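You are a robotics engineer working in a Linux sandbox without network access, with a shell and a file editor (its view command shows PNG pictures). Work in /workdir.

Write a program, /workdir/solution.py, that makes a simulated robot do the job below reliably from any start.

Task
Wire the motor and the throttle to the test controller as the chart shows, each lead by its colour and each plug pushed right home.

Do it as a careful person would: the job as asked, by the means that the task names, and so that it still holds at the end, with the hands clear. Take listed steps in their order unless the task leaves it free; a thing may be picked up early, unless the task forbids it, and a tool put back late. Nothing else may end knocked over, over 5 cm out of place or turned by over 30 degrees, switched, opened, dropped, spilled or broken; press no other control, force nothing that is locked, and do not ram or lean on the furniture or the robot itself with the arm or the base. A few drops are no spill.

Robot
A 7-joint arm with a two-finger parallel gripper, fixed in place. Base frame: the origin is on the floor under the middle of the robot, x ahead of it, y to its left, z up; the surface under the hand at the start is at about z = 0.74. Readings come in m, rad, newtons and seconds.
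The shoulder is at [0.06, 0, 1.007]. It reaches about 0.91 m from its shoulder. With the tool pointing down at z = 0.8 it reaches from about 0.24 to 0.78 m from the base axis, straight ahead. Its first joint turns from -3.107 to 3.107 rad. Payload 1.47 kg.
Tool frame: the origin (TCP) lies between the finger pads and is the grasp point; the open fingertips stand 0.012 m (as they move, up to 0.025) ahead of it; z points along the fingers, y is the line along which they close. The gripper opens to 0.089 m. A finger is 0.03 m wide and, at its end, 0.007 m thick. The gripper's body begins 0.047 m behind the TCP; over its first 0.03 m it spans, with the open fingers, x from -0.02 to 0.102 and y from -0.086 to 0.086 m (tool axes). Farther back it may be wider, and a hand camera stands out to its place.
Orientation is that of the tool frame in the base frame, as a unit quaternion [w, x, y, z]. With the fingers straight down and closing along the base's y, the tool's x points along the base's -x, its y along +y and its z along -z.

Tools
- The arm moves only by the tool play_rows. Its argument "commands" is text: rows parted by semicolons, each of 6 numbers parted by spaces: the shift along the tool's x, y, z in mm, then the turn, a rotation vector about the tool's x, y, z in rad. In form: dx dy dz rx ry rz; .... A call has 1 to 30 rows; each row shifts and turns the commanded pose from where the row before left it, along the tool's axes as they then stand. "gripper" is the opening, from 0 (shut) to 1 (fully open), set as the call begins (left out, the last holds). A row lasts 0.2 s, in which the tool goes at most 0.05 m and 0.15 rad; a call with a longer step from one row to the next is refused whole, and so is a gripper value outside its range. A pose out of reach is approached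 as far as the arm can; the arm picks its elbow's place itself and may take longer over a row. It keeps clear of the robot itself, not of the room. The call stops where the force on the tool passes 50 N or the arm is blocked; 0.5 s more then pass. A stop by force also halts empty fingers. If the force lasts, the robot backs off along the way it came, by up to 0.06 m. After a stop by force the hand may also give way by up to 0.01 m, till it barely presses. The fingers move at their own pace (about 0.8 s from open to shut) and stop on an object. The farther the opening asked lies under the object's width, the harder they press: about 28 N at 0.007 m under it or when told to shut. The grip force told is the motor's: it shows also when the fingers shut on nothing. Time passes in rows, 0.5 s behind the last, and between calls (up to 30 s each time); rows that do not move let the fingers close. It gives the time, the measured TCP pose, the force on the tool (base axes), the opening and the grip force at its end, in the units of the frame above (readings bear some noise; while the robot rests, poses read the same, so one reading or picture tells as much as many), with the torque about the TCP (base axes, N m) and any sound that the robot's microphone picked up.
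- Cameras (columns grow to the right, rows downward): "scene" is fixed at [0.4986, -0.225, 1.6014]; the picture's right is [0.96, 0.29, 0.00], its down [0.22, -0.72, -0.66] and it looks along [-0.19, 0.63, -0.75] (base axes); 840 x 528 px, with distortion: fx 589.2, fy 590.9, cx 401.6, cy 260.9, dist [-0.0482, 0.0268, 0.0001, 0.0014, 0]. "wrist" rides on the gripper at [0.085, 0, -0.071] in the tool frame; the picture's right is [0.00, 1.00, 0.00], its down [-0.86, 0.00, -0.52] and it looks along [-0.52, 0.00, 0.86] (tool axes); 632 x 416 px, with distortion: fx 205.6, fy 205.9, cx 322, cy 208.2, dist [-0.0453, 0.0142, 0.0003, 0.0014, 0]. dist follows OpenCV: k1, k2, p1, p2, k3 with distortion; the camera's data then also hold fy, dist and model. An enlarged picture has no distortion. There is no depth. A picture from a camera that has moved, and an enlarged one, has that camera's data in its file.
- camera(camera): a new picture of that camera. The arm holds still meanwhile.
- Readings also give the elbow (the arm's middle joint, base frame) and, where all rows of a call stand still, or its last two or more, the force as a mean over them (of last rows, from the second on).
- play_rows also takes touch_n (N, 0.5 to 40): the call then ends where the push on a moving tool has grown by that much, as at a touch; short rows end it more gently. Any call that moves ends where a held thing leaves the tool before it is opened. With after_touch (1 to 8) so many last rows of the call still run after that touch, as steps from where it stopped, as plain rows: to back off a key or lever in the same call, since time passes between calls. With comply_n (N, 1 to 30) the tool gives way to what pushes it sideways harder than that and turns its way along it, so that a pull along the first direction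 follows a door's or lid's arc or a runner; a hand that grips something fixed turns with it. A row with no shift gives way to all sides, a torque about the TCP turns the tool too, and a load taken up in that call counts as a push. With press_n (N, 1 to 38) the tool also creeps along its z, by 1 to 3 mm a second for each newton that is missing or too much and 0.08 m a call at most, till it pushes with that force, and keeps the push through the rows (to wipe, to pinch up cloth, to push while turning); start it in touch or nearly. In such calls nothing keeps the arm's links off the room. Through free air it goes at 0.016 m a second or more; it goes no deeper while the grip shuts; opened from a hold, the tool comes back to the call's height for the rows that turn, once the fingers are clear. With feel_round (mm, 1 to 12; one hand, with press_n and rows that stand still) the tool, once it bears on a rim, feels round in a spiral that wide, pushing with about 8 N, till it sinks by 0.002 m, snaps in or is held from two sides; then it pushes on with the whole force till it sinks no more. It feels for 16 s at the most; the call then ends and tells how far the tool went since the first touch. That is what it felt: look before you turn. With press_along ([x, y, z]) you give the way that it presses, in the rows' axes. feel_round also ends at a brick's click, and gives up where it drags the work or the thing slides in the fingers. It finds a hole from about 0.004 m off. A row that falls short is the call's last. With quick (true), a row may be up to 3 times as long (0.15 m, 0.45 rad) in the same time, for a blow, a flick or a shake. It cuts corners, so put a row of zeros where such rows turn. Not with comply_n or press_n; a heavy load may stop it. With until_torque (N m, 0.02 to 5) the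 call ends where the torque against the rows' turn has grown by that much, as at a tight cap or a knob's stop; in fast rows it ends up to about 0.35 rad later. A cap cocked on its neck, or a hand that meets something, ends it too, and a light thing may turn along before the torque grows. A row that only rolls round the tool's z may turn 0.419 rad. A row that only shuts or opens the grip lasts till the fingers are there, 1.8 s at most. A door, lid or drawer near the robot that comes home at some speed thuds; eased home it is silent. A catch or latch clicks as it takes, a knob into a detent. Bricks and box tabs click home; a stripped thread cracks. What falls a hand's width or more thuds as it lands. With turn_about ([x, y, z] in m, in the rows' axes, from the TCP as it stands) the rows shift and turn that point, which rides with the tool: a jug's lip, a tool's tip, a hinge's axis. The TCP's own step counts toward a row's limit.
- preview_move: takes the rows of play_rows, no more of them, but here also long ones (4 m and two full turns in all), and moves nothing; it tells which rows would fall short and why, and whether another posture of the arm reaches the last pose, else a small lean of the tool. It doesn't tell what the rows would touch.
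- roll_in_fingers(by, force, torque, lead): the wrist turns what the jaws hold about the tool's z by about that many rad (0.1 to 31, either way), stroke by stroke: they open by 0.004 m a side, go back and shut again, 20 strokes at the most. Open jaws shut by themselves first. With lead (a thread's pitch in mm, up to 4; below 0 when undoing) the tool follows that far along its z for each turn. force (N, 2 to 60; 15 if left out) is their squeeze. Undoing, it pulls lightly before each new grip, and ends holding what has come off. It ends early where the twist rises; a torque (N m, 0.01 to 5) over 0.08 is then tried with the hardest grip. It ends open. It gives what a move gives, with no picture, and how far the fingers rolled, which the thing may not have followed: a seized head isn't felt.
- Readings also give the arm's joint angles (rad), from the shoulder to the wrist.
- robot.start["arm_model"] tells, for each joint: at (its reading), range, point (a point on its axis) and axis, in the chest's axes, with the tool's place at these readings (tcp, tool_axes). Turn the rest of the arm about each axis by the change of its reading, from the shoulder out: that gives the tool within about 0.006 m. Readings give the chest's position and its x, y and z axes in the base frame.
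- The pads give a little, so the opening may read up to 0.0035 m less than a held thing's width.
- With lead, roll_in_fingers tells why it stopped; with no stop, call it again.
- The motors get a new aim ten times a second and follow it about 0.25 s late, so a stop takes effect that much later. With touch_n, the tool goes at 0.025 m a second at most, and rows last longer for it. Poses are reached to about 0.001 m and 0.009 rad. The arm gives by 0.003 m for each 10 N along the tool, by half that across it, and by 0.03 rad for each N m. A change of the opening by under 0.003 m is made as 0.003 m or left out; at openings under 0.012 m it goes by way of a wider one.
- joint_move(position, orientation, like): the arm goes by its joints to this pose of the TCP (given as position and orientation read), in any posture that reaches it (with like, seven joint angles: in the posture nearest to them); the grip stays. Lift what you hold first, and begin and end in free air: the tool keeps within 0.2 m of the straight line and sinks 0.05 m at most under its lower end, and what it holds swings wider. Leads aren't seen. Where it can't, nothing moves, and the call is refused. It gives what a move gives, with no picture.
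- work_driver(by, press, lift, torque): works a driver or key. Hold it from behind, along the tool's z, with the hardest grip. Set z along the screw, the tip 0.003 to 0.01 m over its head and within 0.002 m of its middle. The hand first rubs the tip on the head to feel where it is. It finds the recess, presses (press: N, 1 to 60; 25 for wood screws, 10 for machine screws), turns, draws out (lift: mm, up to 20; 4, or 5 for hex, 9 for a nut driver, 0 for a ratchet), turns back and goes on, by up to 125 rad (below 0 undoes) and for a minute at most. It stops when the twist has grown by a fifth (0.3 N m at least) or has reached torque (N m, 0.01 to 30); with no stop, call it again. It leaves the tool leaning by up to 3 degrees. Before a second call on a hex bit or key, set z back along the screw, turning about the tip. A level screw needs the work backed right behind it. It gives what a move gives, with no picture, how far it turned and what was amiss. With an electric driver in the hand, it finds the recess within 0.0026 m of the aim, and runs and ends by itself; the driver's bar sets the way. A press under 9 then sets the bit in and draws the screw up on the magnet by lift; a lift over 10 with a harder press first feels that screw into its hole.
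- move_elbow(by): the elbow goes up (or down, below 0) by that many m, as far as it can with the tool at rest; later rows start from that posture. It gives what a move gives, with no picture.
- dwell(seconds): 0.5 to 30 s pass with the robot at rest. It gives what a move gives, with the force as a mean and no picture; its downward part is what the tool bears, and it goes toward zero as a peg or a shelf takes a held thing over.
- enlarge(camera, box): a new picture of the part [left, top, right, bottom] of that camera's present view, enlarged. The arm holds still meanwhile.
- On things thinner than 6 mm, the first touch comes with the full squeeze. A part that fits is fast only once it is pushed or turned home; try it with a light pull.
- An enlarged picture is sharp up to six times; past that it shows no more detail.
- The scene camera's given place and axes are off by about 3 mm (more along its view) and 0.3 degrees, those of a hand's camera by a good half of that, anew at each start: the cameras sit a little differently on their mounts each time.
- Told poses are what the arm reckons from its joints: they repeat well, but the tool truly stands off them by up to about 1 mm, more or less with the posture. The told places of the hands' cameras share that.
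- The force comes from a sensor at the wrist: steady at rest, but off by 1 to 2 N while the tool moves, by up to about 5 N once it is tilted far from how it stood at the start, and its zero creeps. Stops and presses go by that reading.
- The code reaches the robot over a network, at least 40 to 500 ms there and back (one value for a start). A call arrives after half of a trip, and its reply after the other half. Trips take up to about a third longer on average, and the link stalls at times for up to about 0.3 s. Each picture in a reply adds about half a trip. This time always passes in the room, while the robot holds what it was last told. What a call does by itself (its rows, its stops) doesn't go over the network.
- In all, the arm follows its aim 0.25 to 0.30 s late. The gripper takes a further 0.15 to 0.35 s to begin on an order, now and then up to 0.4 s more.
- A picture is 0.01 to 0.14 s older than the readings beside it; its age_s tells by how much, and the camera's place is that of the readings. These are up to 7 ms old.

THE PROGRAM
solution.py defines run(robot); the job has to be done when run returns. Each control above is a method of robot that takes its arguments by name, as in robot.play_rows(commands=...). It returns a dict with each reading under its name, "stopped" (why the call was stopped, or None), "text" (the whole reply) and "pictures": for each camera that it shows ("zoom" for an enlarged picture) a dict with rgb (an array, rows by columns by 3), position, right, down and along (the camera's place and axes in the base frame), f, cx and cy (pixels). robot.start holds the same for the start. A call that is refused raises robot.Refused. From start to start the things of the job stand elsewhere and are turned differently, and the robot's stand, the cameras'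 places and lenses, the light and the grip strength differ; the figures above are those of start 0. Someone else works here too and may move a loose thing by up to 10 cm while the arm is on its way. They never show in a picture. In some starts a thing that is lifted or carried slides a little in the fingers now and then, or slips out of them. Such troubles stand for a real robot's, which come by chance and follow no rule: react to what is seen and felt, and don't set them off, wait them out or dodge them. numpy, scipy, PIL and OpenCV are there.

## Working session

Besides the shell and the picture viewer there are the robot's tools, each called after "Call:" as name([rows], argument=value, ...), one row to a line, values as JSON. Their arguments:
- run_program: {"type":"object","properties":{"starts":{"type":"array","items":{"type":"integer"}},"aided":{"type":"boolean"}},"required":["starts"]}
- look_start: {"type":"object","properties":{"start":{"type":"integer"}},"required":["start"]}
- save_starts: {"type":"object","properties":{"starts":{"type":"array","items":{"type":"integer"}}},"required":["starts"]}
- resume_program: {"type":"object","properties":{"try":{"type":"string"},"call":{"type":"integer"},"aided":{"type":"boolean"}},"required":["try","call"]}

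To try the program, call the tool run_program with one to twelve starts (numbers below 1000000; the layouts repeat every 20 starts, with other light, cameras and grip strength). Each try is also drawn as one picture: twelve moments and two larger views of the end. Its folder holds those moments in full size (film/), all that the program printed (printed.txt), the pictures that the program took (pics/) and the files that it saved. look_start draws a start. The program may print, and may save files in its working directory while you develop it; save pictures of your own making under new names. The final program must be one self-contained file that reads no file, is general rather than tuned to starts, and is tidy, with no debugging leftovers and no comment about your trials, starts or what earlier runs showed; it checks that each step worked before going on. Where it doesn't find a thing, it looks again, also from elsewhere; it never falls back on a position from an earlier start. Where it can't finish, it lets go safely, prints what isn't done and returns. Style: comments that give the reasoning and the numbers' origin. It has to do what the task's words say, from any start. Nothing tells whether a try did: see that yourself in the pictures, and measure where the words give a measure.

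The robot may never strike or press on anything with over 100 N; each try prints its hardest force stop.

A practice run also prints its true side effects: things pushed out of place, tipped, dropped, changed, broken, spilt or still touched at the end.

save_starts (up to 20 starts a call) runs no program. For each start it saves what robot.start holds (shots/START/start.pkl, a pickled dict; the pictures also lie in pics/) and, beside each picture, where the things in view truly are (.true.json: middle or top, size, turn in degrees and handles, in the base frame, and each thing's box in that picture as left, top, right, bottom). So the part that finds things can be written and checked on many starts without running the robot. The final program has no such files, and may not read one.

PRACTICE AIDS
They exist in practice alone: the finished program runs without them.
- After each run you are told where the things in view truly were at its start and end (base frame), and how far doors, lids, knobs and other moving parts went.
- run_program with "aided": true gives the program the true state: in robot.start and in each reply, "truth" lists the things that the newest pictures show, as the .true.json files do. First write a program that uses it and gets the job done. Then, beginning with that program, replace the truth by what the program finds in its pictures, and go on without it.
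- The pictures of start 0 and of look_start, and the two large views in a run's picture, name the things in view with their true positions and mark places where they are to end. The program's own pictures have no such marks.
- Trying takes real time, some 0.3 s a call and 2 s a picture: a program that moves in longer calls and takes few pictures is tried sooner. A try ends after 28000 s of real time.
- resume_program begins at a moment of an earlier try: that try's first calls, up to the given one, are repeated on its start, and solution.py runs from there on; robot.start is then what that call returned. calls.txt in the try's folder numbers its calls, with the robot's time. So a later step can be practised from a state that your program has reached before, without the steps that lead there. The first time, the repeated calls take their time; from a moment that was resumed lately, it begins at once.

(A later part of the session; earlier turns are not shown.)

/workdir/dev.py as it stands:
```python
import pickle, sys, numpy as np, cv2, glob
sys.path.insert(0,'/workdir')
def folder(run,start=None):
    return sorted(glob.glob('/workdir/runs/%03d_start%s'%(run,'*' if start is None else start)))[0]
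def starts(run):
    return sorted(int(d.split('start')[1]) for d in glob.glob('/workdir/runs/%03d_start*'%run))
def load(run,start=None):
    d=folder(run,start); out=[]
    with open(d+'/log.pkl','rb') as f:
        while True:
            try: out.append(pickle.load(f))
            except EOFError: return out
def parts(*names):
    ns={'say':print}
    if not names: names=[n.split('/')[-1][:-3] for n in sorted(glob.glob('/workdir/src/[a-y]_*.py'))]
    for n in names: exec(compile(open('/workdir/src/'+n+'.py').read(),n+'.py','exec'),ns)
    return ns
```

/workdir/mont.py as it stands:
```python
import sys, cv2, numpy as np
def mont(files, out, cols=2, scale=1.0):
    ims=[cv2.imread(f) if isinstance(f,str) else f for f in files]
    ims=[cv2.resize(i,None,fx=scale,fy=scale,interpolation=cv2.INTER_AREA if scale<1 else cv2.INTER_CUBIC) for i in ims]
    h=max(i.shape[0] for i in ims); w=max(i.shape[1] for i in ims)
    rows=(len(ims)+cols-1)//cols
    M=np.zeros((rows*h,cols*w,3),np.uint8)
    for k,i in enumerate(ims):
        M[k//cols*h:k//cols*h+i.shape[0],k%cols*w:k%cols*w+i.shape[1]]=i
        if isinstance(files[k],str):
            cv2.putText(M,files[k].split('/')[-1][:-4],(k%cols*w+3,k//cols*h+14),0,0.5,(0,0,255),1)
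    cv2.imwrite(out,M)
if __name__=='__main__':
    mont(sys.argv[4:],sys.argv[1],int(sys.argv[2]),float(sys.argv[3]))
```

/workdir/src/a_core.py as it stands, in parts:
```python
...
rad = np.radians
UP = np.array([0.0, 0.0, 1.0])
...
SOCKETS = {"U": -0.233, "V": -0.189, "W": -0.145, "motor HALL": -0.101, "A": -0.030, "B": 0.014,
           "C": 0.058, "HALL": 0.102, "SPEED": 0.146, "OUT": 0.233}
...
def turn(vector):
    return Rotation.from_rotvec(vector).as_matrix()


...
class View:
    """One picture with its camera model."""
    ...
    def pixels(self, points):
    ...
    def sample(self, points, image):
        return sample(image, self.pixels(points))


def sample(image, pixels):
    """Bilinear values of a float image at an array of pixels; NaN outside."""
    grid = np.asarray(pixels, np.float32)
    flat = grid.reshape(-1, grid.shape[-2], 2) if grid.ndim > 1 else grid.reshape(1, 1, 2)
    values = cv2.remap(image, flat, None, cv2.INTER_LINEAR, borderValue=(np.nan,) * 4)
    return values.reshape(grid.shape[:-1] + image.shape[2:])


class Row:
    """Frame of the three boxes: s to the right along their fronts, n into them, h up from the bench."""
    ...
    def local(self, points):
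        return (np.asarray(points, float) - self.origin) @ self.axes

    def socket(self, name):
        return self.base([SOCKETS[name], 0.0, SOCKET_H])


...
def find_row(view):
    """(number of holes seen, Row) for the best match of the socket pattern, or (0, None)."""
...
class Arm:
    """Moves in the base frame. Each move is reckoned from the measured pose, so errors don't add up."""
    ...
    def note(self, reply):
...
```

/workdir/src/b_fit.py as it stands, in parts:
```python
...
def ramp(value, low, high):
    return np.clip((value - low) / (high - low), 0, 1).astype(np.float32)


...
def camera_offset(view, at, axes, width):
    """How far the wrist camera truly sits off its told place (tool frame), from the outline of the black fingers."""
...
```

View /workdir/tmp/a.png

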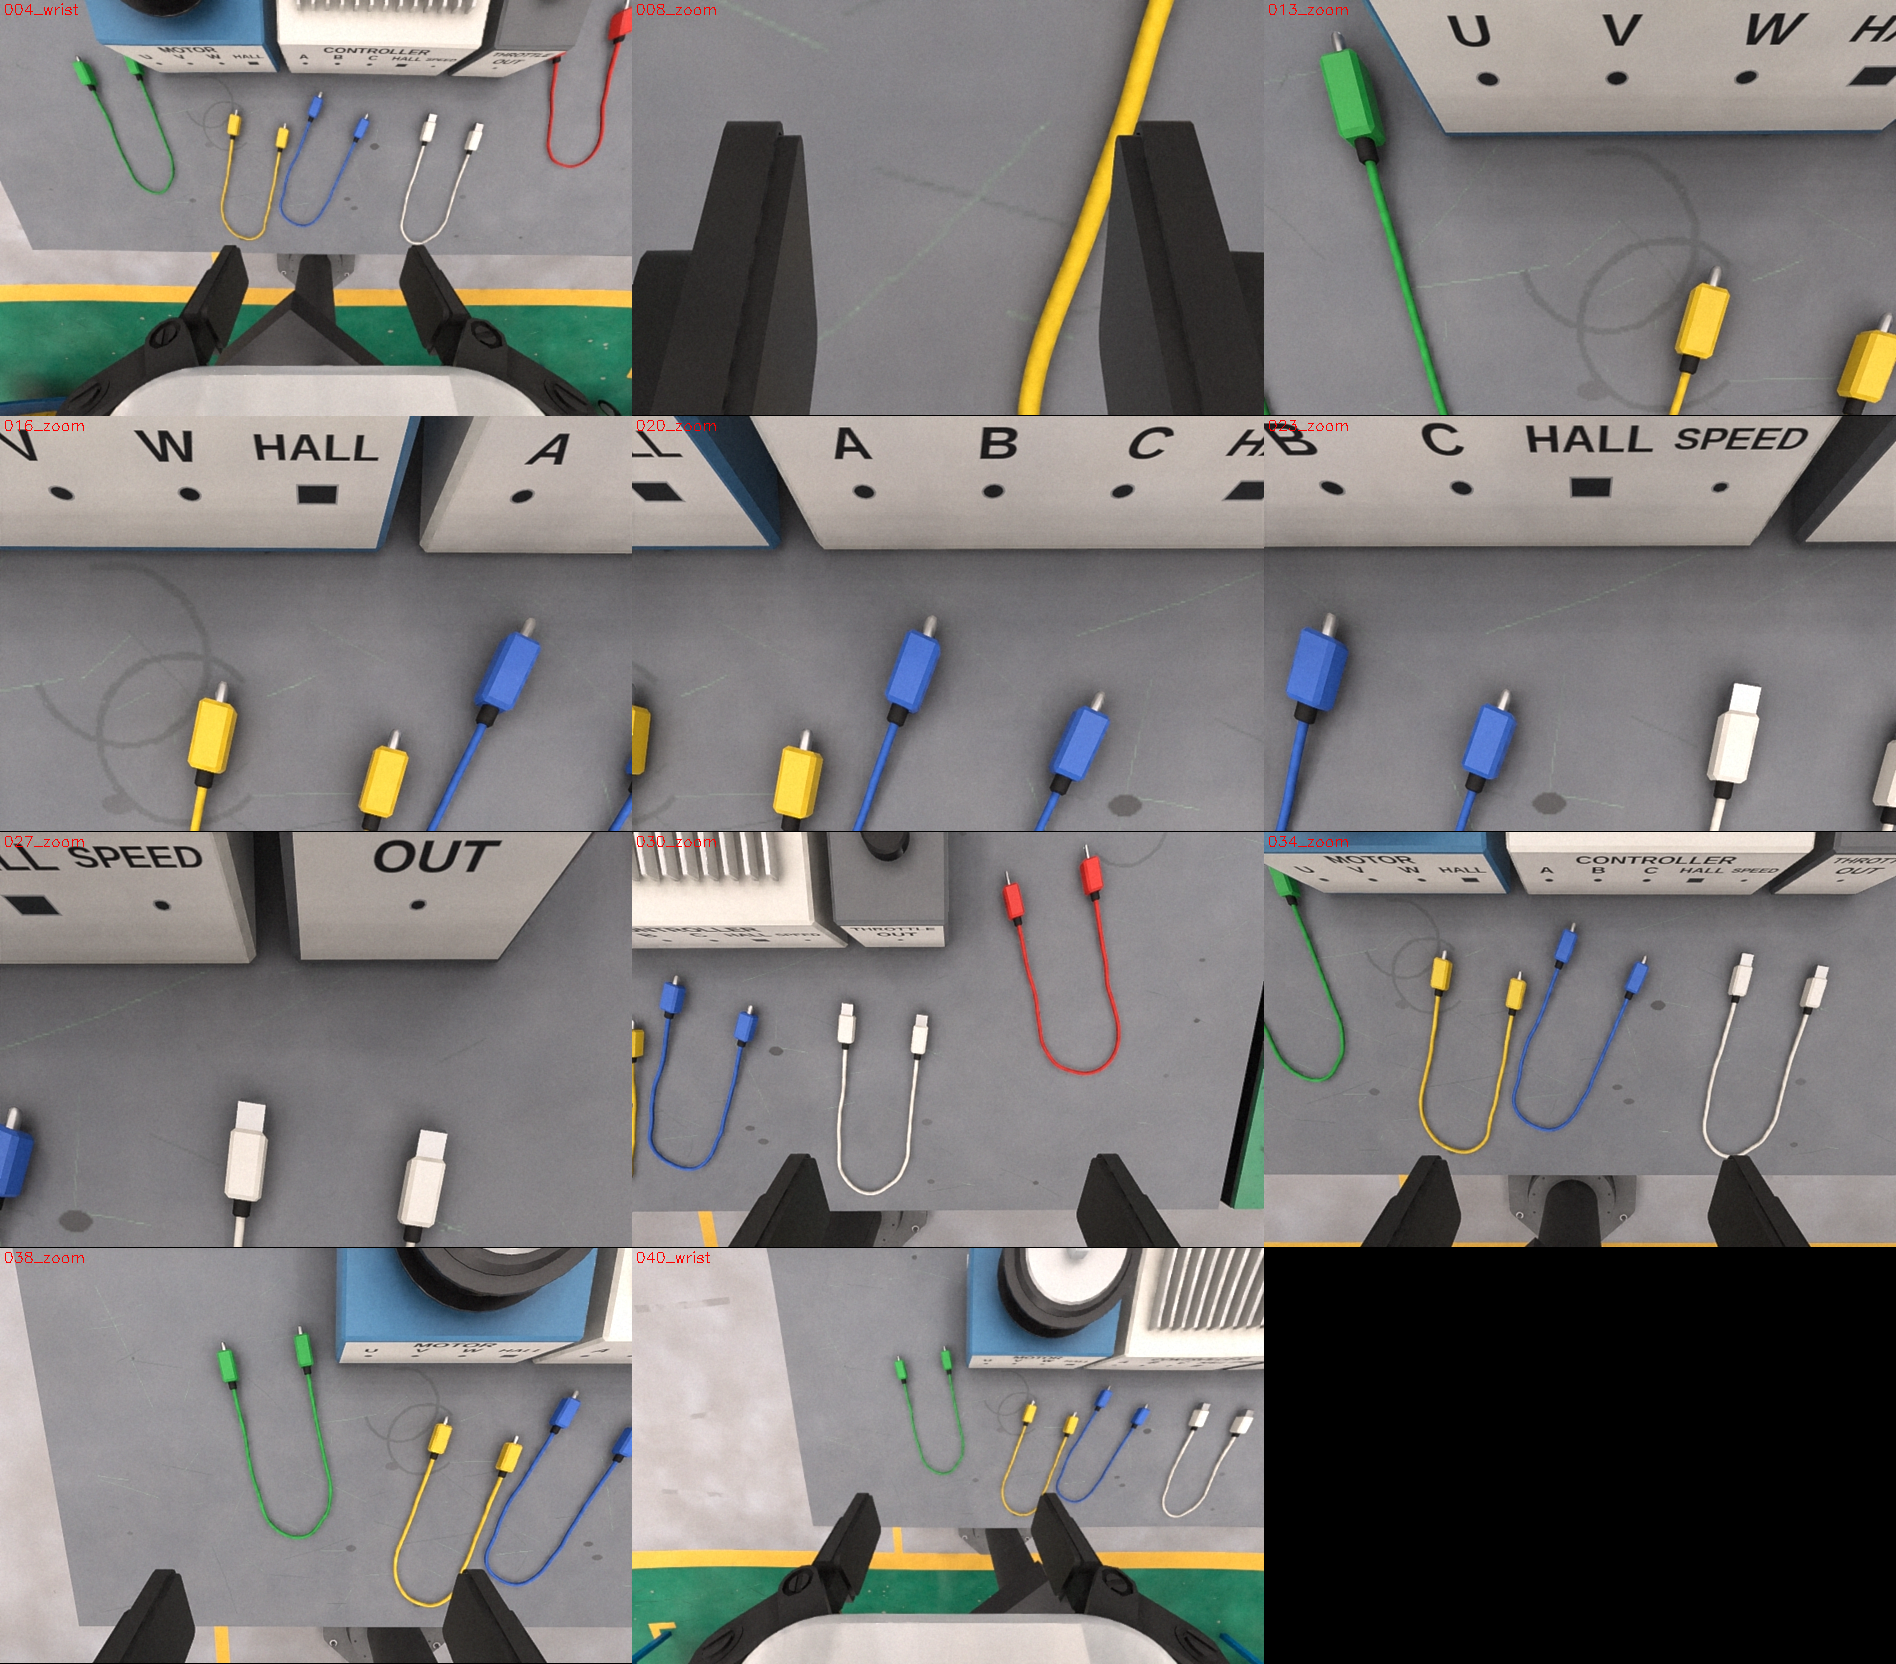

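```bash
cd /workdir && for s in 0 1 2 3 7 11; do echo start $s; grep -E '^#(1|2|5|12|15|18|21|24|28|32) ' runs/007_start$s/out.txt | sed -E 's/F=.*J=/J=/; s/\{.commands.: //' | cut -c1-220; done; python3 - <<'E'
import pickle
st=pickle.load(open('/workdir/shots/0/start.pkl','rb'))
print(st['arm_model'])
E
```

```text
start 0
#1 t=2.0 '6 rows'} p=[0.226, 0.4824, 1.0545] J=[1.26, 0.11, -0.02, 1.66, 0.0, 1.38, 0.46]  (1.6s)
#2 t=3.4 '4 rows'} p=[0.2152, 0.3853, 1.0086] J=[1.3, -0.39, -0.06, 2.38, -0.18, 0.92, 0.56]  (1.1s)
#5 t=6.6 '8 rows', 'gripper': 0.33707865168539325} p=[0.0936, 0.5472, 0.8551] J=[1.42, 0.28, 0.15, 2.12, -0.55, 0.57, 1.22]  (1.9s)
#12 t=12.2 '3 rows'} p=[0.1659, 0.4752, 0.8546] J=[1.27, 0.09, 0.11, 2.39, -0.51, 0.42, 1.04]  (1.0s)
#15 t=14.3 '3 rows'} p=[0.2356, 0.4033, 0.854] J=[1.15, -0.07, 0.02, 2.6, -0.44, 0.31, 0.78]  (0.9s)
#18 t=16.4 '3 rows'} p=[0.307, 0.3329, 0.854] J=[1.07, -0.15, -0.16, 2.71, -0.27, 0.25, 0.38]  (1.0s)
#21 t=18.5 '3 rows'} p=[0.3779, 0.2622, 0.8539] J=[1.15, -0.18, -0.5, 2.72, -0.15, 0.24, -0.0]  (0.9s)
#24 t=21.3 '6 rows'} p=[0.4517, 0.2247, 1.0268] J=[1.1, -0.37, -0.56, 2.28, -0.16, 0.88, -0.16]  (1.4s)
#28 t=24.7 '9 rows'} p=[0.2192, 0.3893, 1.0268] J=[1.22, -0.41, 0.02, 2.36, -0.17, 0.91, 0.55]  (1.9s)
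#32 t=28.2 '9 rows'} p=[0.0574, 0.6226, 1.0253] J=[1.45, 0.35, 0.26, 1.5, -0.37, 1.13, 1.03]  (2.2s)
start 1
#1 t=2.0 '6 rows'} p=[0.1412, 0.4114, 1.0483] J=[1.11, -0.21, 0.24, 2.02, 0.05, 1.32, 0.54]  (1.5s)
#2 t=4.1 '7 rows'} p=[0.3207, 0.2583, 1.0095] J=[0.98, -0.59, -0.17, 2.53, -0.12, 0.94, 0.09]  (1.5s)
#5 t=7.6 '8 rows', 'gripper': 0.33707865168539325} p=[0.2017, 0.444, 0.8535] J=[0.99, 0.02, 0.29, 2.48, -0.49, 0.37, 0.93]  (2.2s)
#12 t=13.9 '3 rows'} p=[0.2727, 0.3723, 0.8542] J=[0.9, -0.11, 0.15, 2.65, -0.28, 0.27, 0.52]  (1.0s)
#15 t=16.3 '3 rows'} p=[0.3433, 0.3025, 0.8543] J=[0.88, -0.15, -0.07, 2.72, -0.07, 0.23, 0.09]  (1.1s)
#18 t=18.9 '3 rows'} p=[0.4154, 0.232, 0.8536] J=[0.9, -0.13, -0.33, 2.68, 0.17, 0.25, -0.38]  (1.1s)
#21 t=21.4 '3 rows'} p=[0.4857, 0.1611, 0.8547] J=[0.86, -0.02, -0.51, 2.53, 0.44, 0.34, -0.83]  (1.0s)
#24 t=24.5 '6 rows'} p=[0.5611, 0.1242, 1.0257] J=[0.73, -0.08, -0.54, 2.03, 0.17, 0.92, -0.68]  (1.7s)
#28 t=28.4 '9 rows'} p=[0.3265, 0.2854, 1.0269] J=[0.93, -0.54, -0.09, 2.47, -0.08, 0.9, 0.1]  (2.2s)
#32 t=32.4 '9 rows'} p=[0.1631, 0.519, 1.0253] J=[1.04, -0.02, 0.4, 1.97, -0.22, 0.95, 0.76]  (2.1s)
start 2
#1 t=2.5 '8 rows'} p=[0.2925, 0.3209, 1.0499] J=[0.51, -0.31, 0.37, 2.09, 0.12, 1.33, 0.84]  (1.8s)
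#2 t=4.8 '7 rows'} p=[0.3796, 0.1316, 1.0097] J=[0.38, -0.65, 0.06, 2.56, -0.08, 0.99, 0.47]  (1.6s)
#5 t=9.8 '7 rows', 'gripper': 0.33707865168539325} p=[0.406, 0.3171, 0.8544] J=[0.31, 0.06, 0.49, 2.4, -0.6, 0.51, 1.3]  (2.6s)
#12 t=18.7 '3 rows'} p=[0.4046, 0.218, 0.8536] J=[0.24, -0.17, 0.36, 2.68, -0.41, 0.35, 0.98]  (2.1s)
#15 t=22.0 '3 rows'} p=[0.4043, 0.1174, 0.8542] J=[0.25, -0.33, 0.1, 2.86, -0.27, 0.3, 0.6]  (1.2s)
#18 t=25.5 '3 rows'} p=[0.4031, 0.0171, 0.8544] J=[0.17, -0.43, -0.17, 2.95, -0.29, 0.27, 0.27]  (1.4s)
#21 t=29.0 '3 rows'} p=[0.403, -0.0819, 0.8545] J=[0.14, -0.42, -0.5, 2.91, -0.26, 0.29, -0.11]  (1.6s)
#24 t=32.9 '6 rows'} p=[0.4296, -0.1615, 1.0264] J=[0.17, -0.56, -0.55, 2.41, -0.22, 0.93, -0.25]  (2.0s)
#28 t=38.2 '9 rows'} p=[0.3808, 0.1176, 1.0259] J=[0.31, -0.72, 0.09, 2.57, -0.07, 0.99, 0.43]  (2.0s)
#32 t=43.4 '9 rows'} p=[0.4323, 0.3981, 1.0256] J=[0.37, 0.09, 0.56, 1.84, -0.34, 1.06, 1.07]  (2.2s)
start 3
#1 t=2.1 '6 rows'} p=[0.2603, 0.4405, 1.0698] J=[1.08, 0.02, 0.06, 1.72, -0.0, 1.4, 0.36]  (1.5s)
#2 t=3.7 '4 rows'} p=[0.3602, 0.3863, 1.0094] J=[0.96, -0.14, -0.04, 2.15, -0.05, 0.87, 0.17]  (1.2s)
#5 t=8.2 '8 rows', 'gripper': 0.33707865168539325} p=[0.2399, 0.5451, 0.8543] J=[1.26, 0.32, 0.02, 2.08, -0.39, 0.46, 0.81]  (2.2s)
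#12 t=16.9 '3 rows'} p=[0.3097, 0.4759, 0.854] J=[1.08, 0.21, 0.02, 2.25, -0.3, 0.36, 0.56]  (2.0s)
#15 t=20.4 '3 rows'} p=[0.3803, 0.4045, 0.8539] J=[0.88, 0.14, 0.02, 2.36, -0.12, 0.29, 0.22]  (1.0s)
#18 t=23.5 '3 rows'} p=[0.4517, 0.3334, 0.8551] J=[0.68, 0.14, 0.03, 2.37, 0.08, 0.29, -0.16]  (1.1s)
#21 t=27.1 '3 rows'} p=[0.523, 0.2643, 0.854] J=[0.48, 0.2, 0.03, 2.27, 0.26, 0.35, -0.51]  (1.7s)
#24 t=30.5 '6 rows'} p=[0.598, 0.2258, 1.0258] J=[0.38, 0.14, -0.03, 1.8, 0.17, 0.92, -0.52]  (1.4s)
#28 t=35.9 '9 rows'} p=[0.3638, 0.3875, 1.0269] J=[0.62, -0.18, 0.29, 2.15, 0.02, 0.86, 0.1]  (3.0s)
#32 t=40.5 '9 rows'} p=[0.202, 0.6205, 1.0278] J=[1.03, 0.38, 0.46, 1.49, -0.41, 1.08, 0.81]  (2.1s)
start 7
#1 t=1.9 '6 rows'} p=[0.4424, 0.1502, 1.1248] J=[1.18, -0.28, -0.67, 1.81, -0.18, 1.56, -0.58]  (1.5s)
#2 t=4.6 '9 rows'} p=[0.2504, 0.3476, 1.0098] J=[1.26, -0.47, -0.14, 2.44, -0.18, 0.93, 0.42]  (2.0s)
#5 t=7.9 '8 rows', 'gripper': 0.33707865168539325} p=[0.1334, 0.5162, 0.8541] J=[1.34, 0.19, 0.14, 2.24, -0.54, 0.5, 1.14]  (1.7s)
#12 t=13.8 '3 rows'} p=[0.2014, 0.4443, 0.8544] J=[1.2, 0.02, 0.08, 2.48, -0.48, 0.37, 0.92]  (1.0s)
#15 t=16.2 '3 rows'} p=[0.2729, 0.3727, 0.8543] J=[1.09, -0.1, -0.05, 2.65, -0.35, 0.28, 0.58]  (0.9s)
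#18 t=18.6 '3 rows'} p=[0.3434, 0.3028, 0.8542] J=[1.06, -0.16, -0.26, 2.72, -0.16, 0.23, 0.16]  (1.0s)
#21 t=21.0 '3 rows'} p=[0.4148, 0.2332, 0.8542] J=[1.16, -0.15, -0.62, 2.68, 0.02, 0.24, -0.27]  (1.0s)
#24 t=23.9 '6 rows'} p=[0.4901, 0.1961, 1.027] J=[1.07, -0.29, -0.63, 2.21, -0.09, 0.88, -0.31]  (1.5s)
#28 t=27.6 '9 rows'} p=[0.2557, 0.3574, 1.0263] J=[1.17, -0.47, -0.04, 2.41, -0.16, 0.91, 0.41]  (2.0s)
#32 t=31.3 '9 rows'} p=[0.0939, 0.5915, 1.0262] J=[1.32, 0.23, 0.3, 1.67, -0.34, 1.07, 0.97]  (2.1s)
start 11
#1 t=2.0 '6 rows'} p=[-0.0338, 0.4374, 1.1348] J=[1.59, -0.08, 0.18, 1.65, 0.02, 1.57, 0.99]  (1.3s)
#2 t=4.8 '10 rows'} p=[0.245, 0.3467, 1.009] J=[1.42, -0.49, -0.27, 2.44, -0.27, 0.95, 0.52]  (1.9s)
#5 t=9.6 '8 rows', 'gripper': 0.33707865168539325} p=[0.1352, 0.5142, 0.8558] J=[1.5, 0.18, -0.03, 2.26, -0.47, 0.47, 1.07]  (2.3s)
#12 t=17.7 '3 rows'} p=[0.2054, 0.4428, 0.8537] J=[1.37, 0.02, -0.1, 2.49, -0.45, 0.35, 0.88]  (1.2s)
#15 t=20.6 '3 rows'} p=[0.2757, 0.3724, 0.8541] J=[1.25, -0.1, -0.22, 2.64, -0.37, 0.28, 0.59]  (1.3s)
#18 t=23.8 '3 rows'} p=[0.3462, 0.3008, 0.8546] J=[1.26, -0.17, -0.49, 2.71, -0.32, 0.24, 0.27]  (1.1s)
#21 t=26.7 '3 rows'} p=[0.4175, 0.2313, 0.8545] J=[1.31, -0.16, -0.78, 2.67, -0.06, 0.25, -0.21]  (1.3s)
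#24 t=30.2 '6 rows'} p=[0.493, 0.1929, 1.0256] J=[1.22, -0.32, -0.77, 2.2, -0.15, 0.88, -0.27]  (1.8s)
#28 t=35.7 '9 rows'} p=[0.2592, 0.3549, 1.0252] J=[1.3, -0.47, -0.17, 2.41, -0.23, 0.92, 0.47]  (2.6s)
#32 t=40.3 '9 rows'} p=[0.0959, 0.5888, 1.0266] J=[1.44, 0.21, 0.16, 1.68, -0.3, 1.05, 0.94]  (2.0s)
{'at': [1.23203, 0.10594, 0.0082, 1.66435, -0.00105, 1.37131, -1.90136], 'range': [[-3.05433, 3.05433], [-2.02458, 2.05949], [-3.05433, 3.05433], [-0.05236, 3.15905], [-3.05433, 3.05433], [-1.65806, 3.10669], [-3.05433, 3.05433]], 'point': [[0.06, 0.0, 0.0], [0.06, 0.0, 0.0], [0.0703, 0.0292, 0.2914], [0.0872, 0.0786, 0.2858], [0.2012, 0.4107, 0.2939], [0.2012, 0.4107, 0.2939], [0.2259, 0.4826, 0.1969]], 'axis': [[0.0, 0.0, 1.0], [-0.9432, 0.3323, 0.0], [0.0352, 0.0998, 0.9944], [-0.9459, 0.3246, 0.0009], [0.318, 0.9272, -0.1982], [-0.9459, 0.3243, -0.0002], [0.0002, -0.0001, -1.0]], 'slides': [False, False, False, False, False, False, False], 'tcp': [0.2259, 0.4825, 0.0471], 'tool_axes': [[-1.0, -0.0003, -0.0002], [-0.0003, 1.0, -0.0001], [0.0002, -0.0001, -1.0]]}
```

```bash
cd /workdir && cat > src/c_sockets.py <<'E'


def hole_pixel(view, row, name):
    """The middle of a socket's dark opening, from a 22 mm patch of the panel; None if it doesn't show whole."""
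    s, h = np.meshgrid(*[np.arange(-0.011, 0.0111, 0.0002)] * 2)
    points = row.socket(name) + s[..., None] * row.axes[:, 0] + h[..., None] * UP
    light = view.sample(points, view.rgb.astype(np.float32).mean(2))
    if np.isnan(light).any():
        return None
    panel = np.percentile(light, 60)
    labels, count = ndimage.label(light < 0.72 * panel)
    middles = []
    for blob in (labels == k for k in range(1, count + 1)):
        # The smallest opening has 20 mm2, which is 500 of these samples.
        if blob.sum() > 250 and blob[1:-1, 1:-1].sum() == blob.sum():
            weight = ramp(light / panel, 0.85, 0.6) * ndimage.binary_dilation(blob, iterations=5)
            middles.append((points * weight[..., None]).sum((0, 1)) / weight.sum())
    if not middles:
        return None
    return view.pixels(min(middles, key=lambda p: np.linalg.norm(p - row.socket(name))))


def fit_row(views, row):
    """(Row, holes used, typical miss in m) that best explains the holes in several pictures."""
    seen = [(view, name, hole_pixel(view, row, name)) for view in views for name in SOCKETS]
    seen = [item for item in seen if item[2] is not None]
    if len(seen) < 4:
        return row, len(seen), np.inf

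    def misses(x):
        trial, out = Row(row.origin + x[:3], row.yaw + x[3]), []
        for view, name, pixel in seen:
            q = (trial.socket(name) - view.at) @ view.axes @ turn(x[4:])
            out.append((q[:2] / q[2] - (pixel - view.centre) / view.f) * q[2] / 0.0002)
        # The camera's axes are told to about 0.003 rad.
        return np.r_[np.ravel(out), x[4:] / 0.003]

    fit = least_squares(misses, np.zeros(7), loss="soft_l1", x_scale=0.001)
    return Row(row.origin + fit.x[:3], row.yaw + fit.x[3]), len(seen), 0.0002 * np.median(abs(fit.fun[:-3]))
E
cat > tmp/t4.py <<'E'
from dev import *
globals().update(parts())
out={}
for s in starts(7):
    L=load(7,s)
    class R: start=L[0][2]
    arm=Arm(R); views=[]; 
    for n,kw,o in L[1:]:
        if n=='play_rows': arm.note(o)
        else:
            v=View(list(o['pictures'].values())[0]); views.append((v,arm.at,arm.axes,arm.width,o.get('truth')))
    sc,row=find_row(views[0][0])
    off,miss=camera_offset(*views[1][:4])
    for k,v in enumerate(views):
        if k not in (8,10,12): v[0].at=v[0].at+v[2]@off
    r,n,m=fit_row([v[0] for v in views[2:7]],row)
    print(s,round(sc,1),(off*1000).round(2),(np.median(miss)*1000).round(3),(np.max(miss)*1000).round(2),'|',n,round(m*1000,3),(row.local(r.origin)*1000).round(1),r.origin.round(4),np.degrees(r.yaw).round(2))
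    out[s]=(r.origin,r.yaw,off)
pickle.dump(out,open('tmp/rows7.pkl','wb'))
E
python3 tmp/t4.py
```

```text
0 8.8 [ 2.53 -0.45  0.52] 0.031 0.18 | 16 0.054 [ 0.5  2.8 -0.9] [0.3486 0.5157 0.7391] 45.03
1 8.8 [-0.68  2.33  2.37] 0.039 0.1 | 15 0.084 [ 2.9 -1.4 -0.2] [0.4546 0.4095 0.7398] 44.98
2 5.9 [ 1.55 -0.72  0.85] 0.064 inf | 16 0.137 [-0.   1.7  0.3] [0.5615 0.1171 0.7403] -0.13
3 9.8 [ 1.25 -0.9   2.61] 0.031 0.13 | 15 0.063 [-1.4  0.7 -0.8] [0.4899 0.5161 0.7392] 45.03
4 8.9 [ 0.49  0.9  -0.75] 0.046 0.1 | 16 0.051 [ 1.5  1.  -0.9] [0.5252 0.48   0.7391] 45.01
6 9.8 [-0.36 -1.68  0.68] 0.021 0.11 | 16 0.088 [-0.6 -0.6 -0.6] [0.3841 0.5515 0.7394] 45.03
7 9.8 [0.24 2.24 2.27] 0.038 0.14 | 15 0.116 [ 2.3 -0.7 -0.4] [0.3838 0.4819 0.7396] 45.09
8 7.8 [ 5.72 -0.1  -4.75] 0.051 0.14 | 0 inf [0. 0. 0.] [0.5564 0.4405 0.74  ] 44.83
11 9.9 [-2.34 -0.22  5.07] 0.043 0.1 | 14 0.065 [-0.1 -2.9 -0.6] [0.3835 0.4806 0.7394] 45.04
13 8.8 [ 3.09 -0.53  0.99] 0.028 0.08 | 16 0.054 [0.  2.4 0.6] [0.5259 0.4807 0.7406] 44.99
17 8.9 [ 3.31 -0.85 -3.1 ] 0.05 0.15 | 15 0.035 [-0.4  3.3  0.5] [0.3841 0.4812 0.7405] 45.04
19 9.9 [ 2.26 -3.35 -0.25] 0.049 0.47 | 16 0.06 [-4.   2.4  0.1] [0.5611 0.4452 0.7401] 45.03
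```

```bash
cd /workdir && python3 mont.py tmp/a.png 3 1 $(ls runs/007_start8/pics/*.png | sed -n '3,6p') $(ls runs/007_start2/pics/*.png | sed -n '3,4p')
```

```text
(no output)
```

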